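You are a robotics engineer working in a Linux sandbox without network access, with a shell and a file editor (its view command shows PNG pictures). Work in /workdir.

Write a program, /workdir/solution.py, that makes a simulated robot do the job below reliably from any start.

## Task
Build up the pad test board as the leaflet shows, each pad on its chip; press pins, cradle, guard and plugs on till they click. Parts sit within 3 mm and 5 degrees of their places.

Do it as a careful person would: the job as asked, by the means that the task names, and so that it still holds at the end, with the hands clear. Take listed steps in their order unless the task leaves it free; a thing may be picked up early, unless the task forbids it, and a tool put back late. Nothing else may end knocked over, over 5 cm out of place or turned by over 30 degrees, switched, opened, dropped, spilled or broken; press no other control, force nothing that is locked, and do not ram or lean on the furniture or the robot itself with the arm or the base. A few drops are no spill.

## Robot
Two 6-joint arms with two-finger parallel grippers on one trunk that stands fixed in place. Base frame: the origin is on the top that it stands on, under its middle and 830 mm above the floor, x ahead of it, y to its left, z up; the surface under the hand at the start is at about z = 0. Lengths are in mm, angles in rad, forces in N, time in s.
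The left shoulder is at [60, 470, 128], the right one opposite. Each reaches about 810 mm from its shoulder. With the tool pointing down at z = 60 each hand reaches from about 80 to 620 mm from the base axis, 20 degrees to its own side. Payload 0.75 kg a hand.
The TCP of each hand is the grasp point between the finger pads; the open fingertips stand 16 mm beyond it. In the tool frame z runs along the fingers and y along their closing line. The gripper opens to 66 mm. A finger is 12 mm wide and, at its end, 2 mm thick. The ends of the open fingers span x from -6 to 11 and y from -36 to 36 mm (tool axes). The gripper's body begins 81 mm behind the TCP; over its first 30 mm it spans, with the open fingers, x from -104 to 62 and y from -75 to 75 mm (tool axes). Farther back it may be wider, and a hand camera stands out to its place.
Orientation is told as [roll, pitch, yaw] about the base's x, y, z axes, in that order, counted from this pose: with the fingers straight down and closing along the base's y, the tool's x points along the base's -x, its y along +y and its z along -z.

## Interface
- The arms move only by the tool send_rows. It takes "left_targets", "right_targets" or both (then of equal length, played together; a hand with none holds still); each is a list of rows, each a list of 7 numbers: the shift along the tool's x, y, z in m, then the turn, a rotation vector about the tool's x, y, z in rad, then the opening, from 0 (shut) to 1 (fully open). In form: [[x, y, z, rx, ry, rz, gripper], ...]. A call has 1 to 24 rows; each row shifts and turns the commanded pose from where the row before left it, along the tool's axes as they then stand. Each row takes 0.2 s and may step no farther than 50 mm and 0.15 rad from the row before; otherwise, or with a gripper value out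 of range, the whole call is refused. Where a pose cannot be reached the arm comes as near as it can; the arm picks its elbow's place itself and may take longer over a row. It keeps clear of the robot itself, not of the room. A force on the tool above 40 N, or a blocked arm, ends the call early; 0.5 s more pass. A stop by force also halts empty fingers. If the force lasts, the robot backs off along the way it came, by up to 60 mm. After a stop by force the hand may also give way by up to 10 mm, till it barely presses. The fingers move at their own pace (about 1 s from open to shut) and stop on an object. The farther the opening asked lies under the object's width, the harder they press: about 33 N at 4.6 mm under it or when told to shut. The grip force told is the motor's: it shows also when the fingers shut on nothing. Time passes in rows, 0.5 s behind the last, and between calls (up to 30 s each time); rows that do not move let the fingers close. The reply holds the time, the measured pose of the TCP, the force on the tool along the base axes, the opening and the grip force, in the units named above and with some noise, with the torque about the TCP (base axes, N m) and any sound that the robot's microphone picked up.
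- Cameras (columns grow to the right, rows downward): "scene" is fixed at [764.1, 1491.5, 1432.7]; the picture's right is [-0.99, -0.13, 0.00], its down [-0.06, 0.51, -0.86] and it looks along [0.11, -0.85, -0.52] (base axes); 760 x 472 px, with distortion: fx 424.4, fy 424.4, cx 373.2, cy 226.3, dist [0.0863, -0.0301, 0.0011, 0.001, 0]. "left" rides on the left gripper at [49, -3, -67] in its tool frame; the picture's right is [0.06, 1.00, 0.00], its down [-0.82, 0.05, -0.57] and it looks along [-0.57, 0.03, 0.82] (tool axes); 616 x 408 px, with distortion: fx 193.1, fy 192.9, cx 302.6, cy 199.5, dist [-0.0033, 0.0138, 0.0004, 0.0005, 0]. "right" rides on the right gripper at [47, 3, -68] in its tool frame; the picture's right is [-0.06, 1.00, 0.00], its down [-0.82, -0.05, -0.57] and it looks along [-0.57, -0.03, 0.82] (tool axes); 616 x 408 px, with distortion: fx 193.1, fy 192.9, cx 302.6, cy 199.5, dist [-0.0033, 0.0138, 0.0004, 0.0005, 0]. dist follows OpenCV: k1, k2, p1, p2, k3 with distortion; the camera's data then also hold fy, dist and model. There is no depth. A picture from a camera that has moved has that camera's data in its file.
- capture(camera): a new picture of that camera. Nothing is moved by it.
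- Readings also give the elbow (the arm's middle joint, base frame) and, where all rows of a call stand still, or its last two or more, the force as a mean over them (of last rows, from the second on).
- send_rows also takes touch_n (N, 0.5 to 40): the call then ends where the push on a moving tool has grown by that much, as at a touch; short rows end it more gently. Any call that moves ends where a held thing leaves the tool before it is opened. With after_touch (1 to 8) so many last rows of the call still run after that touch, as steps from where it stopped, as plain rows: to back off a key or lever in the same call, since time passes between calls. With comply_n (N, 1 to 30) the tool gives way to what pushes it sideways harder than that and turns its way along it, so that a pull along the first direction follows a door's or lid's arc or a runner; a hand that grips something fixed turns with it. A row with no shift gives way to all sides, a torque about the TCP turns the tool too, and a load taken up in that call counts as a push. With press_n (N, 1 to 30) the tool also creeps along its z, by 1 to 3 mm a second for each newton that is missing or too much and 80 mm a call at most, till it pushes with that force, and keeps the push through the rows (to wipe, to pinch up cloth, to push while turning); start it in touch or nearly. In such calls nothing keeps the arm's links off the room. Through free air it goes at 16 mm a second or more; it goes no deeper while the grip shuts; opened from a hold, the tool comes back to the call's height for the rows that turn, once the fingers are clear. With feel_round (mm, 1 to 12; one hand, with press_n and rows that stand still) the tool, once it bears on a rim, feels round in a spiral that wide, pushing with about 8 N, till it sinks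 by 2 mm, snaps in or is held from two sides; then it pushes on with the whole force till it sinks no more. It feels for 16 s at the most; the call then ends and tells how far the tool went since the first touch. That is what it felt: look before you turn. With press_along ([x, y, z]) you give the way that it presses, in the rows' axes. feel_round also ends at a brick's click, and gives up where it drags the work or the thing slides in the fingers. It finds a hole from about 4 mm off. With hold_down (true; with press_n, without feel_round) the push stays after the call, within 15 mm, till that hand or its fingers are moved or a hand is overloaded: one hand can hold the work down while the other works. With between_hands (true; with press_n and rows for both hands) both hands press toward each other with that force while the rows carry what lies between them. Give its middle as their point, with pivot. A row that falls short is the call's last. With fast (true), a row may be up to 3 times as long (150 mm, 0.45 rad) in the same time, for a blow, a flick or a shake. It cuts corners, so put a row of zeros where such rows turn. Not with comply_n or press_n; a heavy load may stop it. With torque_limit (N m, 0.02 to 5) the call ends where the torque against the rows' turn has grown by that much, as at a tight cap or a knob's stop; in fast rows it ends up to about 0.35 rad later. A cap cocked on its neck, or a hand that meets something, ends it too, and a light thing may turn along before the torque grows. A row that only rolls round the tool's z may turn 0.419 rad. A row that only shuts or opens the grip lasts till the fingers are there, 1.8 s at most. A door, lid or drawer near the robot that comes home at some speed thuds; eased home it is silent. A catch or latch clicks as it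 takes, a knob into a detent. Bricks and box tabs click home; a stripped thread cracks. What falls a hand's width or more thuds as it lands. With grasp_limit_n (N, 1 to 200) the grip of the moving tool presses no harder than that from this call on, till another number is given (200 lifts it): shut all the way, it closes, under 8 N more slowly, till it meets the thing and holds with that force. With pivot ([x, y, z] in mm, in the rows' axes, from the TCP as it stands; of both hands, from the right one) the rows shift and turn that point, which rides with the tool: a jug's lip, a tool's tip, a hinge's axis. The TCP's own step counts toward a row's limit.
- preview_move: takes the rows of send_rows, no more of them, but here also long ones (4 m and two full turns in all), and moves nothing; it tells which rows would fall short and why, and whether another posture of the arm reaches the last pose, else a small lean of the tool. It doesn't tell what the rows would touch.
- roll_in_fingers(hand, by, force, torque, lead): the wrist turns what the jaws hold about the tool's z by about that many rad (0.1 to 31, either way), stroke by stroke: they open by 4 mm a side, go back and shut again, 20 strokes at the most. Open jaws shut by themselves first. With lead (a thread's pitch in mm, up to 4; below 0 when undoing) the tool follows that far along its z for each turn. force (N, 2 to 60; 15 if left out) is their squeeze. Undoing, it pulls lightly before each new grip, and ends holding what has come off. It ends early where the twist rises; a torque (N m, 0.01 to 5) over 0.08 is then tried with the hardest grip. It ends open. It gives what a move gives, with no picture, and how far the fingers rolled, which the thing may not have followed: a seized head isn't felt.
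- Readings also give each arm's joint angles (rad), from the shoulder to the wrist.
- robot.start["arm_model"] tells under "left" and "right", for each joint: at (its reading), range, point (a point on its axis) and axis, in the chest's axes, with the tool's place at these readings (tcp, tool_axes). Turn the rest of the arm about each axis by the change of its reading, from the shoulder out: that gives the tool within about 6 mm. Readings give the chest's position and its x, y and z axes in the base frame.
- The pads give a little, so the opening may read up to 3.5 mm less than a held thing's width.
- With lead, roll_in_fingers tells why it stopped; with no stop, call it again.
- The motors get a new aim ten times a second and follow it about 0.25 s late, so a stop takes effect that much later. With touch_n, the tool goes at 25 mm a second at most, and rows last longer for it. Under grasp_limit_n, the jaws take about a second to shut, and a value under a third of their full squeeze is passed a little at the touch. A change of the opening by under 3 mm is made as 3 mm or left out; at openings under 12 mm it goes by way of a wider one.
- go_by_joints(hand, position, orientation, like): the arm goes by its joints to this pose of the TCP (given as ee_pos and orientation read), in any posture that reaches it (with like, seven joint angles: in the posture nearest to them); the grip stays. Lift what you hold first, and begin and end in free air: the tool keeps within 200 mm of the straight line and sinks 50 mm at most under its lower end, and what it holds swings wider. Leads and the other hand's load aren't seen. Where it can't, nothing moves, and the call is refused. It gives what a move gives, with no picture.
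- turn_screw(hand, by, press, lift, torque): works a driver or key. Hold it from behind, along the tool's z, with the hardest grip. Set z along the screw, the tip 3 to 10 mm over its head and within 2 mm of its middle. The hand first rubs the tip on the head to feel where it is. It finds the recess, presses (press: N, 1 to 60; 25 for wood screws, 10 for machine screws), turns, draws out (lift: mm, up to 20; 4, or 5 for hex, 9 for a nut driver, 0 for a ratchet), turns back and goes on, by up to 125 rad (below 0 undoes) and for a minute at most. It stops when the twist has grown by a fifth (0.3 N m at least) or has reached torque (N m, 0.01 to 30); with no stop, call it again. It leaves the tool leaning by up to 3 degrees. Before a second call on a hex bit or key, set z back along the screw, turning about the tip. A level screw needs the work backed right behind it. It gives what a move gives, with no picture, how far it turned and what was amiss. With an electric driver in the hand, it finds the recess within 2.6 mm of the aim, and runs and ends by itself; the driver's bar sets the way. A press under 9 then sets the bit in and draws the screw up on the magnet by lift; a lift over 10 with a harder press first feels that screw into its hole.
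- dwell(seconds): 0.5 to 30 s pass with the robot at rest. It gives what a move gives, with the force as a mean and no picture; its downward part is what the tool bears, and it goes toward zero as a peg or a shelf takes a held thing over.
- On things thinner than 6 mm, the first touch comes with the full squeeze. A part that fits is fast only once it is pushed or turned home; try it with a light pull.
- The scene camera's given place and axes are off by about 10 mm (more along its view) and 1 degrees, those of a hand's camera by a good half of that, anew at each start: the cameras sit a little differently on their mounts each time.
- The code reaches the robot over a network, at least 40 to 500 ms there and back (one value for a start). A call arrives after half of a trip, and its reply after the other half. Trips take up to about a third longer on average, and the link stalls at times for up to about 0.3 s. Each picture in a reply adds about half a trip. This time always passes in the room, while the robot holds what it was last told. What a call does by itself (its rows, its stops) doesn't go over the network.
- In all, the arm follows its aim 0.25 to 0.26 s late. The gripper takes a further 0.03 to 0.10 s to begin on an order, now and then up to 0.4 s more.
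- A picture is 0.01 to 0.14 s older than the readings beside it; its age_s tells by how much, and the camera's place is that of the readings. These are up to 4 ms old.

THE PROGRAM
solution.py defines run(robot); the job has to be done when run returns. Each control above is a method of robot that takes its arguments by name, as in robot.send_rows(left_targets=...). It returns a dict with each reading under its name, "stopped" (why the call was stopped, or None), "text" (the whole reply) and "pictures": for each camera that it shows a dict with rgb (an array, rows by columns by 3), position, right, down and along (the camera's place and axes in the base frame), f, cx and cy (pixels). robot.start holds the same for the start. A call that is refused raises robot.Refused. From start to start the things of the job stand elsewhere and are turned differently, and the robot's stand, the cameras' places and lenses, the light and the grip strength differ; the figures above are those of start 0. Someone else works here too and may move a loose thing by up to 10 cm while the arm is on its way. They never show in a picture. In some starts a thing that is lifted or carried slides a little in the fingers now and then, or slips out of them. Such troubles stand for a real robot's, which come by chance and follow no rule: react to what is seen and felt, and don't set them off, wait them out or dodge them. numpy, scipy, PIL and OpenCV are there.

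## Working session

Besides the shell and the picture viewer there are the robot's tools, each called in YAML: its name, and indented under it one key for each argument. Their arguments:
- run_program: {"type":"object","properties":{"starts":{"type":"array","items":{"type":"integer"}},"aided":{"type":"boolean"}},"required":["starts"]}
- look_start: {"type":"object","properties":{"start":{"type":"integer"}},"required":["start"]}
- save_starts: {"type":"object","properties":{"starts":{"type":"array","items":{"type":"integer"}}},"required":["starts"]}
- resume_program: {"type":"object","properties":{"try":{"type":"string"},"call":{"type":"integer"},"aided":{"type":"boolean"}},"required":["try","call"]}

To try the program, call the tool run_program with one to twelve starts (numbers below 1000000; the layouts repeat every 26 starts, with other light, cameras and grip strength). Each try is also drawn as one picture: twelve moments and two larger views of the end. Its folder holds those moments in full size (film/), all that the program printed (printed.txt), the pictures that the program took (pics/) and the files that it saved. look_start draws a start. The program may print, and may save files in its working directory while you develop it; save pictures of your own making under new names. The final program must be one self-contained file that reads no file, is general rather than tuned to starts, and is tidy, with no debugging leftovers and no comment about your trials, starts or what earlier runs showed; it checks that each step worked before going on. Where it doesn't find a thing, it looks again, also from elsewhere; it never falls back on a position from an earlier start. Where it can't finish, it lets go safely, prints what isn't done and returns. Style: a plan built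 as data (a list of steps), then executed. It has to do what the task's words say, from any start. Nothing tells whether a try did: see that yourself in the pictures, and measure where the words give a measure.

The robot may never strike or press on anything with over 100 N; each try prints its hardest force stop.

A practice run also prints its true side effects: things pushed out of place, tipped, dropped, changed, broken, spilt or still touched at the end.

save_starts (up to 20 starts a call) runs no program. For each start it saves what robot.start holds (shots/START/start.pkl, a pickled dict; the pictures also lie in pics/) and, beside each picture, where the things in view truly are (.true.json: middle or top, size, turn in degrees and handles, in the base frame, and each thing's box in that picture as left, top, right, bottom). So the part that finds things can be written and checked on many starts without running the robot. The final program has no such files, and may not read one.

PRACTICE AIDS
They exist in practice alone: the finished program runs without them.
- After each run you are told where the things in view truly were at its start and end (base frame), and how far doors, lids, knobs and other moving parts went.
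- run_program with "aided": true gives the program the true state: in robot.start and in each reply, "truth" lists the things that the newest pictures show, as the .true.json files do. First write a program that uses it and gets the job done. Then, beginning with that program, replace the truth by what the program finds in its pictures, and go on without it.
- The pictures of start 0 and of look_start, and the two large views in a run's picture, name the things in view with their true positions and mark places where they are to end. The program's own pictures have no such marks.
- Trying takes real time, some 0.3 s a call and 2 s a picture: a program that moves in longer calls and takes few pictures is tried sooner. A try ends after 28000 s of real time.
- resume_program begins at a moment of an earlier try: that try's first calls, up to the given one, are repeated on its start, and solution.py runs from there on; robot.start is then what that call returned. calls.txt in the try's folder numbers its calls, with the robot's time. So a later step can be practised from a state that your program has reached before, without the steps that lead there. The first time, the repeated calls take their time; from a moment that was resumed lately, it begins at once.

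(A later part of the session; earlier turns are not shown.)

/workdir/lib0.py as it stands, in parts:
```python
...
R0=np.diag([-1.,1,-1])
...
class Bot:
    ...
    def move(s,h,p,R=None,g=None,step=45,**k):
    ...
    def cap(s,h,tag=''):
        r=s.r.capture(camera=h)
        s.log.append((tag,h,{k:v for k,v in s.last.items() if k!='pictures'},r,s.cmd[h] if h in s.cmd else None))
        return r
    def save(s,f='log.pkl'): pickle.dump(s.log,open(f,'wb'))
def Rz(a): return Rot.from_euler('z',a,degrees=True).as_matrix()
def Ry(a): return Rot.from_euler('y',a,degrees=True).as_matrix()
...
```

run_program:
  starts: [2]
  aided: true

```text
start 2: the program ran to its end; ended at 18 s after 21 calls; force stops 0; side effects: none; picture: runs/004_start2/film.png
truly, at the start (base frame, mm): pad test board middle [240.0, 20.0, 22.0], turned -90.0 degrees; gap pad middle [200.0, 273.0, 19.0], turned -90.0 degrees; gap pad middle [199.0, 208.0, 18.0], turned -90.0 degrees; gap pad middle [200.0, 338.0, 20.0], turned -90.0 degrees; heat sink middle [277.0, 273.0, 23.0], turned -90.0 degrees; cooling fan middle [272.0, -194.0, 18.0], turned 172.0 degrees; cooling fan middle [328.0, -131.0, 18.0], turned -58.0 degrees; push pin middle [302.0, 125.0, 6.0], turned 89.0 degrees; push pin middle [363.0, 414.0, 6.0], turned -54.0 degrees; push pin middle [153.0, 184.0, 12.0], turned 164.0 degrees; fan cradle middle [178.0, -151.0, 20.0], turned 41.0 degrees; fan guard middle [265.0, -380.0, 15.0], turned 25.0 degrees; sensor plug middle [190.0, -327.0, 14.0], turned 28.0 degrees; sensor plug middle [259.0, -275.0, 14.0], turned 72.0 degrees; sensor plug middle [65.0, -228.0, 7.0], turned -154.0 degrees; test board leaflet middle [523.0, 110.0, 133.0], turned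 -90.0 degrees
truly, at the end (base frame, mm): pad test board middle [240.0, 20.0, 22.0], turned -90.0 degrees; gap pad middle [200.0, 273.0, 19.0], turned -90.0 degrees; gap pad middle [199.0, 208.0, 18.0], turned -90.0 degrees; gap pad middle [200.0, 338.0, 20.0], turned -90.0 degrees; heat sink middle [277.0, 273.0, 23.0], turned -90.0 degrees; cooling fan middle [272.0, -194.0, 18.0], turned 172.0 degrees; cooling fan middle [328.0, -131.0, 18.0], turned -58.0 degrees; push pin middle [302.0, 125.0, 6.0], turned 89.0 degrees; push pin middle [153.0, 184.0, 12.0], turned 164.0 degrees; fan cradle middle [178.0, -151.0, 20.0], turned 41.0 degrees; fan guard middle [265.0, -380.0, 15.0], turned 25.0 degrees; sensor plug middle [190.0, -327.0, 14.0], turned 28.0 degrees; sensor plug middle [259.0, -275.0, 14.0], turned 72.0 degrees; sensor plug middle [65.0, -228.0, 7.0], turned -154.0 degrees; test board leaflet middle [523.0, 110.0, 133.0], turned -90.0 degrees; heat sink board middle [265.0, 273.0, 13.0], turned -90.0 degrees
ft_ee_pos: [378.1, 149.9, 92.5]
left_orientation: [-0.012, -0.438, 0.005]
left_ft_force: [-6.0, 10.2, -0.2]
left_wrist_torque: [-0.16, -0.06, -0.08]
left_opening: 66.0
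left_gripper_force: 0.1
left_joint angles: [0.937, 0.229, 0.0, 1.803, -0.449, 0.885, 1.187]
left_elbow: [133.9, 369.0, 407.0]
right_ee_pos: [251.9, -300.2, 258.4]
right_orientation: [-0.003, 0.009, 0.0]
right_ft_force: [2.8, 4.3, 1.0]
right_wrist_torque: [0.08, -0.08, -0.02]
right_opening: 66.0
right_gripper_force: 0.0
right_joint angles: [0.723, -0.33, 0.0, 1.812, 0.003, 1.669, 0.723]
right_elbow: [28.8, -497.0, 431.0]
left joints allow a turn about the tool's z of: [4.189, -1.745]
chest position: [-0.2, 0.0, 128.1]
chest axes: [[1.0, 0.0, 0.0], [0.0, 1.0, 0.0], [0.0, 0.0, 1.0]] ['stopped', 'text', 'time', 'left_ee_pos', 'left_orientation', 'left_ft_force', 'left_wrist_torque', 'left_opening', 'left_gripper_force', 'left_joint angles', 'left_elbow', 'right_ee_pos', 'right_orientation', 'right_ft_force', 'right_wrist_torque', 'right_opening', 'right_gripper_force', 'right_joint angles', 'right_elbow', "left joints allow a turn about the tool's z of", 'chest position', 'chest axes', 'truth', 'pictures'] []
taken ['stopped', 'text', 'taken', 'truth', 'pictures']
time: 17.6
left_ee_pos: [376.8, 60.3, 93.0]
left_orientation: [-0.007, -0.44, 0.002]
left_ft_force: [-7.2, 11.6, -1.6]
left_wrist_torque: [-0.09, -0.12, -0.16]
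left_opening: 66.0
left_gripper_force: 0.1
left_joint angles: [1.054, 0.457, 0.0, 1.443, -0.436, 1.051, 1.236]
left_elbow: [152.1, 308.0, 370.9]
right_ee_pos: [251.8, -300.3, 258.4]
right_orientation: [-0.003, 0.009, 0.0]
right_ft_force: [3.8, 3.3, 1.1]
right_wrist_torque: [0.07, -0.06, -0.04]
right_opening: 66.0
right_gripper_force: 0.1
right_joint angles: [0.723, -0.33, 0.0, 1.812, 0.003, 1.67, 0.723]
right_elbow: [28.8, -497.0, 431.0]
left joints allow a turn about the tool's z of: [4.189, -1.745]
chest position: [-0.2, 0.0, 128.1]
chest axes: [[1.0, 0.0, 0.0], [0.0, 1.0, 0.0], [0.0, 0.0, 1.0]] ['stopped', 'text', 'time', 'left_ee_pos', 'left_orientation', 'left_ft_force', 'left_wrist_torque', 'left_opening', 'left_gripper_force', 'left_joint angles', 'left_elbow', 'right_ee_pos', 'right_orientation', 'right_ft_force', 'right_wrist_torque', 'right_opening', 'right_gripper_force', 'right_joint angles', 'right_elbow', "left joints allow a turn about the tool's z of", 'chest position', 'chest axes', 'truth', 'pictures'] []
taken ['stopped', 'text', 'taken', 'truth', 'pictures']
```

```bash
cd /workdir; ls -R runs/004_start2 | head -80; grep -v "^right\|^chest\|taken" runs/004_start2/printed.txt | cut -c1-200 | head -90; cat runs/004_start2/calls.txt
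```

```text
runs/004_start2:
calls.txt
film
film.png
log.pkl
pics
printed.txt
solution.py

runs/004_start2/film:
00_0s.png
01_0s.png
02_5s.png
03_5s.png
04_5s.png
05_10s.png
06_10s.png
07_16s.png
08_16s.png
09_16s.png
10_18s.png
11_18s.png

runs/004_start2/pics:
000_left.json
000_left.png
000_right.json
000_right.png
000_scene.json
000_scene.png
003_left.json
003_left.png
005_left.json
005_left.png
008_left.json
008_left.png
010_left.json
010_left.png
012_left.json
012_left.png
015_left.json
015_left.png
017_left.json
017_left.png
019_left.json
019_left.png
022_left.json
022_left.png
024_left.json
024_left.png
['Refused', 'start']
time: 3.2
left_ee_pos: [401.1, 108.2, 218.4]
left_orientation: [0.019, -0.41, -0.009]
left_ft_force: [12.3, -15.7, 4.5]
left_wrist_torque: [0.19, 0.25, 0.05]
left_opening: 66.0
left_gripper_force: 0.0
left_joint angles: [0.949, 0.314, 0.0, 1.236, -0.347, 1.37, 0.976]
left_elbow: [146.8, 349.1, 395.0]
left joints allow a turn about the tool's z of: [4.014, -1.92]
time: 4.8
left_ee_pos: [465.6, 212.5, 224.1]
left_orientation: [0.01, -0.412, -0.007]
left_ft_force: [12.7, -10.4, 4.5]
left_wrist_torque: [0.2, 0.22, 0.11]
left_opening: 66.0
left_gripper_force: 0.0
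left_joint angles: [0.672, 0.194, 0.0, 1.389, -0.274, 1.246, 0.714]
left_elbow: [151.0, 398.0, 411.0]
left joints allow a turn about the tool's z of: [3.665, -2.269]
time: 6.5
left_ee_pos: [463.3, 112.7, 238.0]
left_orientation: [-0.009, -0.431, -0.002]
left_ft_force: [-12.3, 14.8, -7.5]
left_wrist_torque: [-0.18, -0.1, -0.09]
left_opening: 66.0
left_gripper_force: 0.0
left_joint angles: [0.838, 0.438, 0.0, 0.981, -0.314, 1.424, 0.834]
left_elbow: [180.9, 334.9, 374.1]
left joints allow a turn about the tool's z of: [3.84, -2.094]
time: 8.2
left_ee_pos: [462.3, 43.4, 244.2]
left_orientation: [-0.025, -0.445, 0.012]
left_ft_force: [-2.2, 3.9, -0.9]
left_wrist_torque: [-0.21, -0.14, -0.07]
left_opening: 66.0
left_gripper_force: 0.0
left_joint angles: [0.929, 0.843, 0.0, 0.239, -0.346, 1.756, 0.819]
left_elbow: [218.1, 259.2, 283.0]
left hand out of reach, approached as far as the arm can: row 3 (row 3: the arm is stretched; short by 37.0 mm and 0.0 rad)
left joints allow a turn about the tool's z of: [3.84, -2.269]
time: 9.9
left_ee_pos: [424.9, 42.4, 139.6]
left_orientation: [0.033, -0.408, -0.012]
left_ft_force: [14.0, -20.5, 1.8]
left_wrist_torque: [0.15, 0.15, 0.05]
left_opening: 66.0
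left_gripper_force: 0.0
left_joint angles: [0.988, 0.606, 0.0, 1.026, -0.367, 1.319, 1.04]
left_elbow: [181.1, 287.0, 341.0]
left joints allow a turn about the tool's z of: [4.014, -1.92]
time: 11.6
left_ee_pos: [423.6, 143.6, 149.5]
left_orientation: [0.016, -0.419, -0.004]
left_ft_force: [10.5, -12.0, 0.7]
left_wrist_torque: [0.24, 0.11, 0.1]
left_opening: 66.0
left_gripper_force: 0.1
left_joint angles: [0.862, 0.284, 0.0, 1.513, -0.363, 1.101, 0.986]
left_elbow: [152.0, 362.9, 399.0]
left joints allow a turn about the tool's z of: [4.014, -1.92]
time: 13.3
left_ee_pos: [423.3, 248.4, 150.8]
left_orientation: [0.005, -0.417, -0.001]
left_ft_force: [11.0, -9.0, 1.0]
left_wrist_torque: [0.2, 0.15, 0.06]
left_opening: 66.0
left_gripper_force: 0.2
left_joint angles: [0.667, 0.047, 0.0, 1.833, -0.316, 0.955, 0.81]
left_elbow: [117.9, 424.0, 425.1]
left joints allow a turn about the tool's z of: [3.84, -2.269]
time: 14.7
left_ee_pos: [379.7, 236.3, 93.6]
left_orientation: [-0.01, -0.435, 0.01]
left_ft_force: [3.5, -3.4, 3.5]
left_wrist_torque: [0.11, 0.11, 0.11]
left_opening: 66.0
left_gripper_force: 0.1
left_joint angles: [0.778, 0.04, 0.0, 2.056, -0.431, 0.77, 1.056]
left_elbow: [110.9, 419.9, 425.1]
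left joints allow a turn about the tool's z of: [4.014, -1.92]
time: 16.2
left_ee_pos: [378.1, 149.9, 92.5]
left_orientation: [-0.012, -0.438, 0.005]
left_ft_force: [-6.0, 10.2, -0.2]
left_wrist_torque: [-0.16, -0.06, -0.08]
left_opening: 66.0
left_gripper_force: 0.1
left_joint angles: [0.937, 0.229, 0.0, 1.803, -0.449, 0.885, 1.187]
1 1.6 s send_rows
2 3.2 s send_rows
3 3.4 s capture
4 4.8 s send_rows
5 5.0 s capture
6 6.5 s send_rows
7 6.7 s capture
8 8.2 s send_rows
9 8.4 s capture
10 9.9 s send_rows
11 10.1 s capture
12 11.6 s send_rows
13 11.8 s capture
14 13.3 s send_rows
15 13.5 s capture
16 14.7 s send_rows
17 14.9 s capture
18 16.2 s send_rows
19 16.4 s capture
20 17.6 s send_rows
21 17.8 s capture
```

View /workdir/runs/004_start2/film.png

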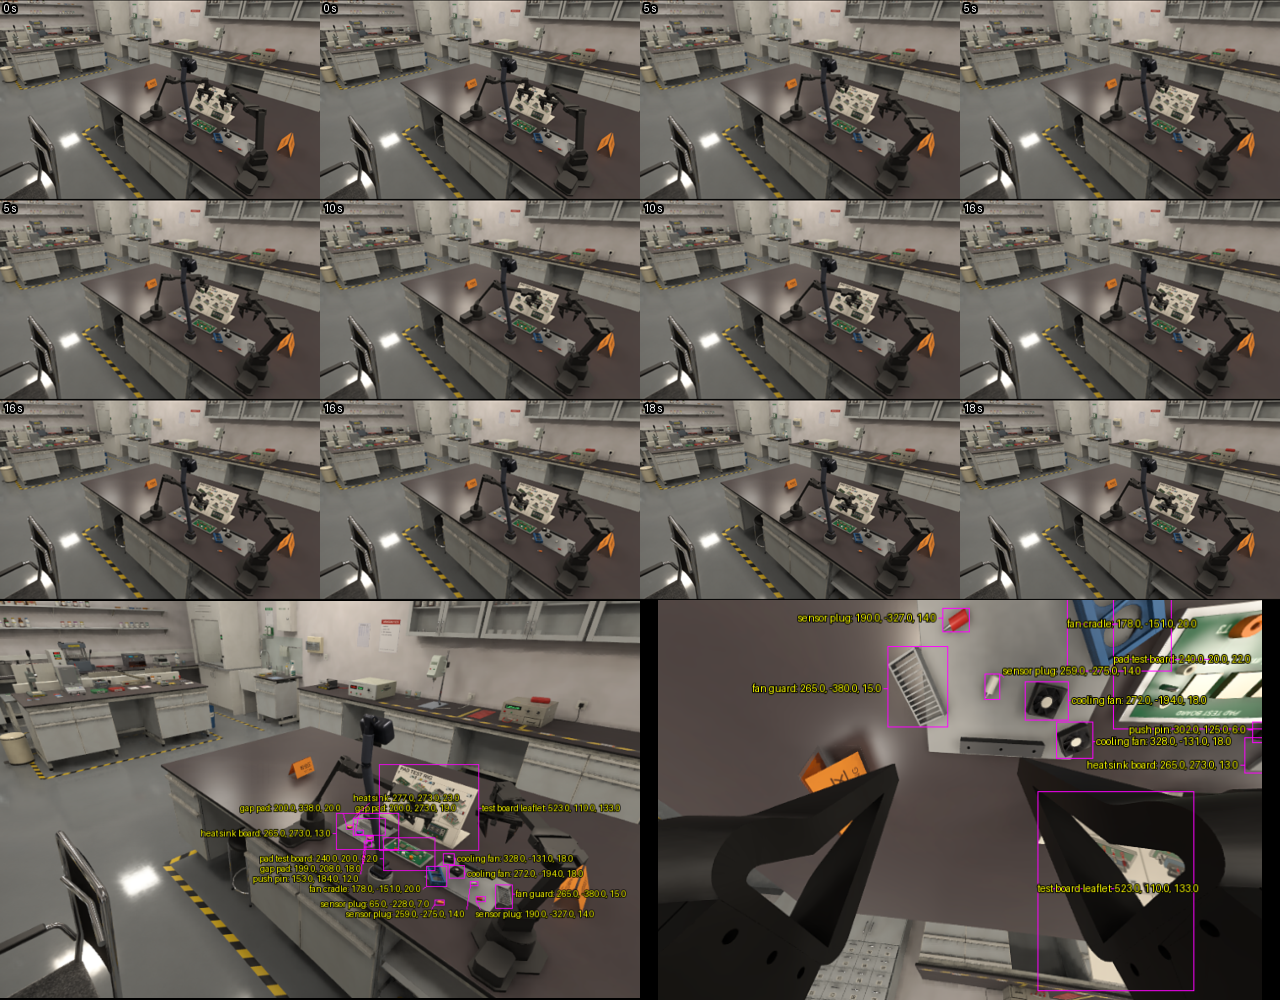

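```bash
cd /workdir; cat > show.py <<'E'
import sys,cv2,numpy as np
# show.py out scale rot cols crop files...
out=sys.argv[1]; sc=float(sys.argv[2]); rot=int(sys.argv[3]); cols=int(sys.argv[4]); crop=sys.argv[5]
ims=[]
for f in sys.argv[6:]:
    im=cv2.imread(f)
    if crop!='-':
        a,b,c,d=map(int,crop.split(',')); im=im[b:d,a:c]
    im=cv2.resize(im,None,fx=sc,fy=sc,interpolation=cv2.INTER_CUBIC)
    if rot: im=im[::-1,::-1].copy()
    cv2.putText(im,f.split('/')[-1][:-4],(5,18),0,0.6,(0,0,255),2)
    ims.append(im)
while len(ims)%cols: ims.append(ims[0]*0)
cv2.imwrite(out,np.vstack([np.hstack(ims[i:i+cols]) for i in range(0,len(ims),cols)]))
E
P=runs/004_start2/pics; python3 show.py v/a.png 1.6 1 2 - $P/005_left.png $P/008_left.png $P/012_left.png $P/015_left.png $P/017_left.png $P/022_left.png
```

```text
(no output)
```

View /workdir/v/a.png

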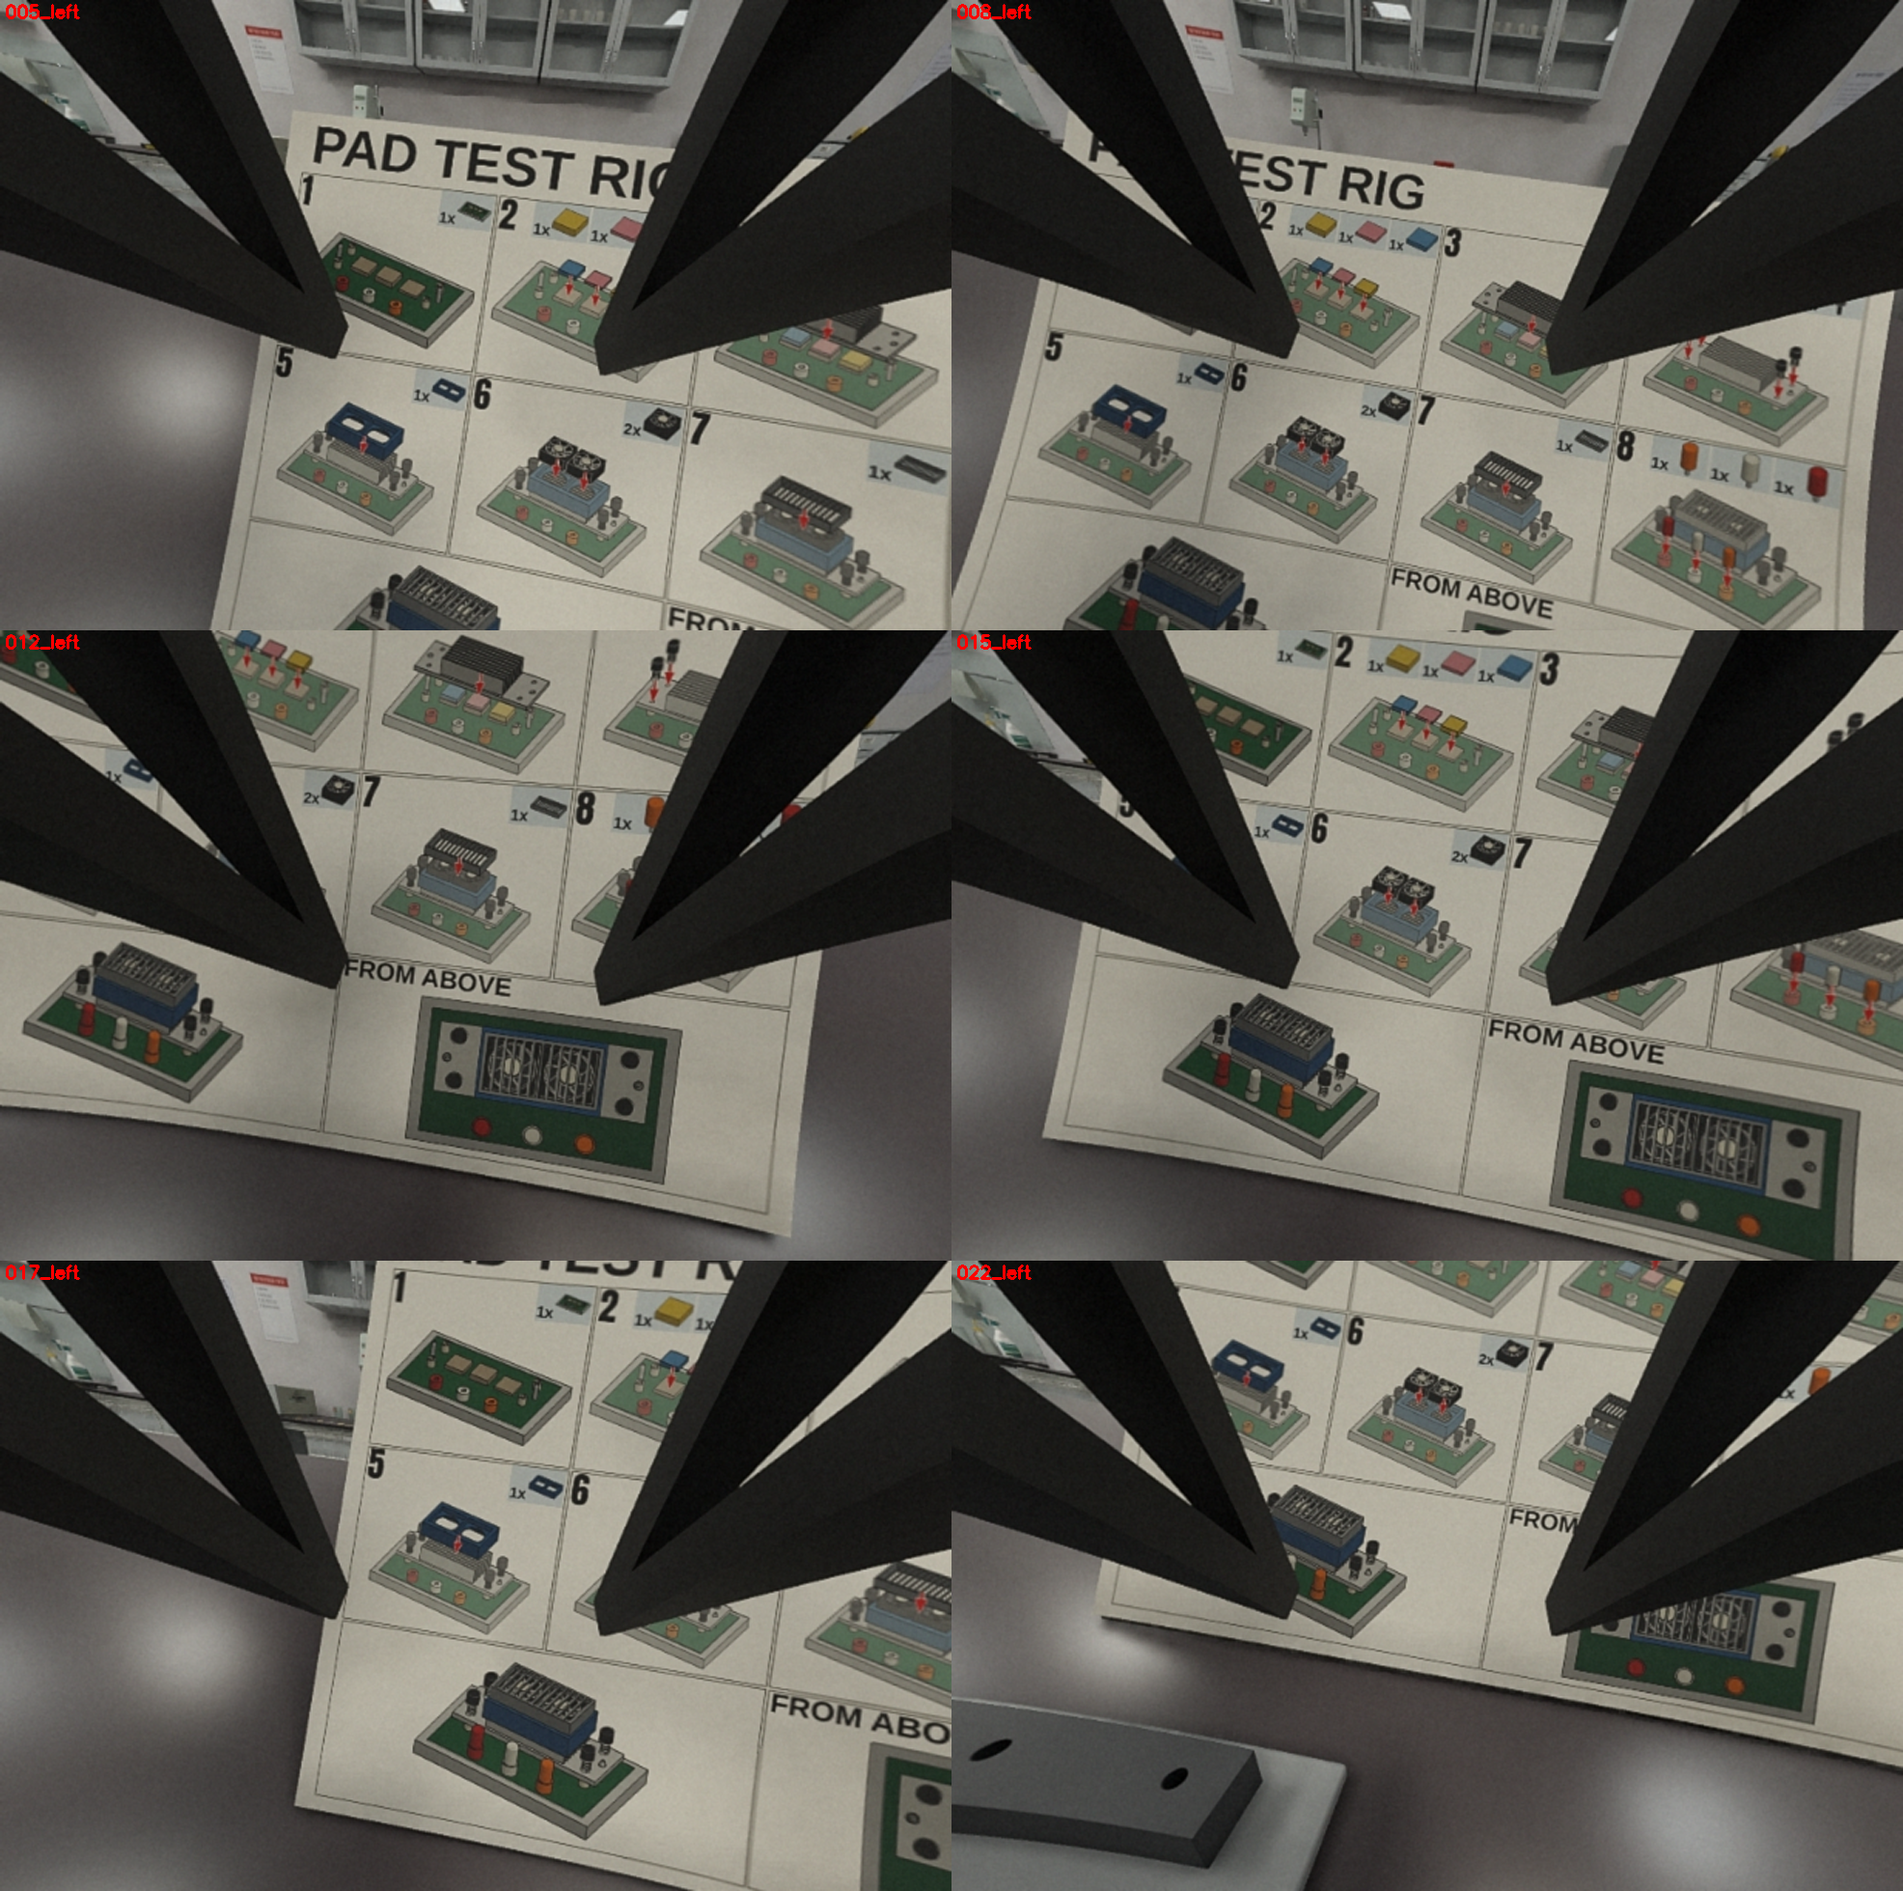

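```bash
cd /workdir; cat > e2.py <<'E'
CAM={'left':np.array([49,-3,-67.]),'right':np.array([47,3,-68.])}
def view(b,h,tgt,dist,yaw,pitch,tag,off=25):
    R=Rz(yaw)@Ry(pitch)@R0
    a=np.radians(34.7-off); d=R@np.array([-np.sin(a),0,np.cos(a)])
    p=np.array(tgt)-d*dist-R@CAM[h]
    print(tag,p.round())
    up=b.cmd[h][0].copy(); 
    if np.linalg.norm((p-up)[:2])>70 and up[2]<110:
        up[2]=110; b.move(h,up); b.move(h,[p[0],p[1],max(p[2],110)],R)
    r=b.move(h,p,R)
    if 'reach' in r['text']: print('REACH')
    b.cap(h,tag)
def run(robot):
    b=Bot(robot)
    b.move('right',[250,-300,260])
    view(b,'left',[240,20,20],300,0,0,'board far')
    view(b,'left',[240,20,20],160,0,0,'board')
    view(b,'left',[240,70,20],130,0,-20,'board')
    view(b,'left',[240,20,20],160,-70,-30,'board')
    view(b,'left',[277,273,20],300,0,0,'hs far')
    view(b,'left',[277,273,20],150,0,0,'hs')
    view(b,'left',[277,273,20],150,-70,-30,'hs')
    view(b,'left',[200,273,20],130,0,0,'pads')
    view(b,'left',[200,273,20],130,-70,-30,'pads')
    view(b,'left',[302,125,6],125,0,0,'pin')
    view(b,'left',[363,414,6],105,-54,0,'pin')
    view(b,'left',[350,273,26],130,0,0,'rack')
    b.move('left',[250,300,260],R0)
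    view(b,'right',[240,-230,10],330,0,0,'fan far')
    view(b,'right',[178,-151,20],130,41,0,'cradle')
    view(b,'right',[178,-151,20],130,41,-40,'cradle')
    view(b,'right',[272,-194,20],120,0,0,'fan')
    view(b,'right',[272,-194,20],120,30,-40,'fan')
    view(b,'right',[265,-380,15],120,25,0,'guard')
    view(b,'right',[265,-380,15],120,25,-30,'guard')
    view(b,'right',[259,-275,14],105,72,0,'plug')
    view(b,'right',[190,-327,14],105,28,0,'plug')
    view(b,'right',[240,-30,20],140,70,-30,'board')
    b.save()
E
cat lib0.py e2.py > solution.py
```

```text
(no output)
```

run_program:
  starts: [2]
  aided: true

```text
start 2: the program ran to its end; ended at 75 s after 64 calls; force stops 0; side effects: none; picture: runs/005_start2/film.png
truly, at the start (base frame, mm): pad test board middle [240.0, 20.0, 22.0], turned -90.0 degrees; gap pad middle [200.0, 273.0, 19.0], turned -90.0 degrees; gap pad middle [199.0, 208.0, 18.0], turned -90.0 degrees; gap pad middle [200.0, 338.0, 20.0], turned -90.0 degrees; heat sink middle [277.0, 273.0, 23.0], turned -90.0 degrees; cooling fan middle [272.0, -194.0, 18.0], turned 172.0 degrees; cooling fan middle [328.0, -131.0, 18.0], turned -58.0 degrees; push pin middle [302.0, 125.0, 6.0], turned 89.0 degrees; push pin middle [363.0, 414.0, 6.0], turned -54.0 degrees; push pin middle [153.0, 184.0, 12.0], turned 164.0 degrees; fan cradle middle [178.0, -151.0, 20.0], turned 41.0 degrees; fan guard middle [265.0, -380.0, 15.0], turned 25.0 degrees; sensor plug middle [190.0, -327.0, 14.0], turned 28.0 degrees; sensor plug middle [259.0, -275.0, 14.0], turned 72.0 degrees; sensor plug middle [65.0, -228.0, 7.0], turned -154.0 degrees; test board leaflet middle [523.0, 110.0, 133.0], turned -90.0 degrees
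truly, at the end (base frame, mm): pad test board middle [240.0, 20.0, 22.0], turned -90.0 degrees; gap pad middle [200.0, 273.0, 19.0], turned -90.0 degrees; gap pad middle [199.0, 208.0, 18.0], turned -90.0 degrees; gap pad middle [200.0, 338.0, 20.0], turned -90.0 degrees; heat sink middle [277.0, 273.0, 23.0], turned -90.0 degrees; cooling fan middle [272.0, -194.0, 18.0], turned 172.0 degrees; cooling fan middle [328.0, -131.0, 18.0], turned -58.0 degrees; push pin middle [302.0, 125.0, 6.0], turned 89.0 degrees; push pin middle [186.0, 177.0, 14.0], turned 147.0 degrees; push pin middle [363.0, 414.0, 6.0], turned -54.0 degrees; push pin middle [153.0, 184.0, 12.0], turned 164.0 degrees; fan cradle middle [178.0, -151.0, 20.0], turned 41.0 degrees; fan guard middle [265.0, -380.0, 15.0], turned 25.0 degrees; sensor plug middle [190.0, -327.0, 14.0], turned 28.0 degrees; sensor plug middle [259.0, -275.0, 14.0], turned 72.0 degrees; sensor plug middle [65.0, -228.0, 7.0], turned -154.0 degrees
board far [238.  23. 249.]
board [262.  23. 111.]
board [245.  73.  87.]
board [234.  46. 110.]
hs far [275. 276. 249.]
hs [301. 276. 101.]
hs [273. 293. 102.]
pads [227. 276.  81.]
pads [200. 281.  86.]
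pin [330. 128.  62.]
pin [384. 390.  42.]
rack [377. 276.  87.]
fan far [ 231. -233.  267.]
cradle [ 199. -137.   80.]
cradle [ 165. -166.   82.]
fan [ 299. -197.   70.]
fan [ 263. -203.   76.]
guard [ 291. -371.   65.]
guard [ 265. -384.   72.]
plug [ 271. -248.   49.]
plug [ 217. -316.   49.]
board [238. -45.  92.]
```

```bash
cd /workdir; P=runs/005_start2/pics; F=($(ls $P/*.png | grep -v 000_)); echo ${F[@]}; python3 show.py v/a.png 1.5 1 2 - ${F[@]:0:6};  python3 show.py v/b.png 1.5 1 2 - ${F[@]:6:6};  python3 show.py v/c.png 1.5 1 2 - ${F[@]:12:6}; python3 show.py v/d.png 1.5 1 2 - ${F[@]:18:6}
```

```text
runs/005_start2/pics/003_left.png runs/005_start2/pics/006_left.png runs/005_start2/pics/008_left.png runs/005_start2/pics/010_left.png runs/005_start2/pics/015_left.png runs/005_start2/pics/018_left.png runs/005_start2/pics/020_left.png runs/005_start2/pics/023_left.png runs/005_start2/pics/025_left.png runs/005_start2/pics/030_left.png runs/005_start2/pics/035_left.png runs/005_start2/pics/039_left.png runs/005_start2/pics/043_right.png runs/005_start2/pics/045_right.png runs/005_start2/pics/048_right.png runs/005_start2/pics/052_right.png runs/005_start2/pics/055_right.png runs/005_start2/pics/059_right.png runs/005_start2/pics/062_right.png runs/005_start2/pics/066_right.png runs/005_start2/pics/071_right.png runs/005_start2/pics/076_right.png
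```

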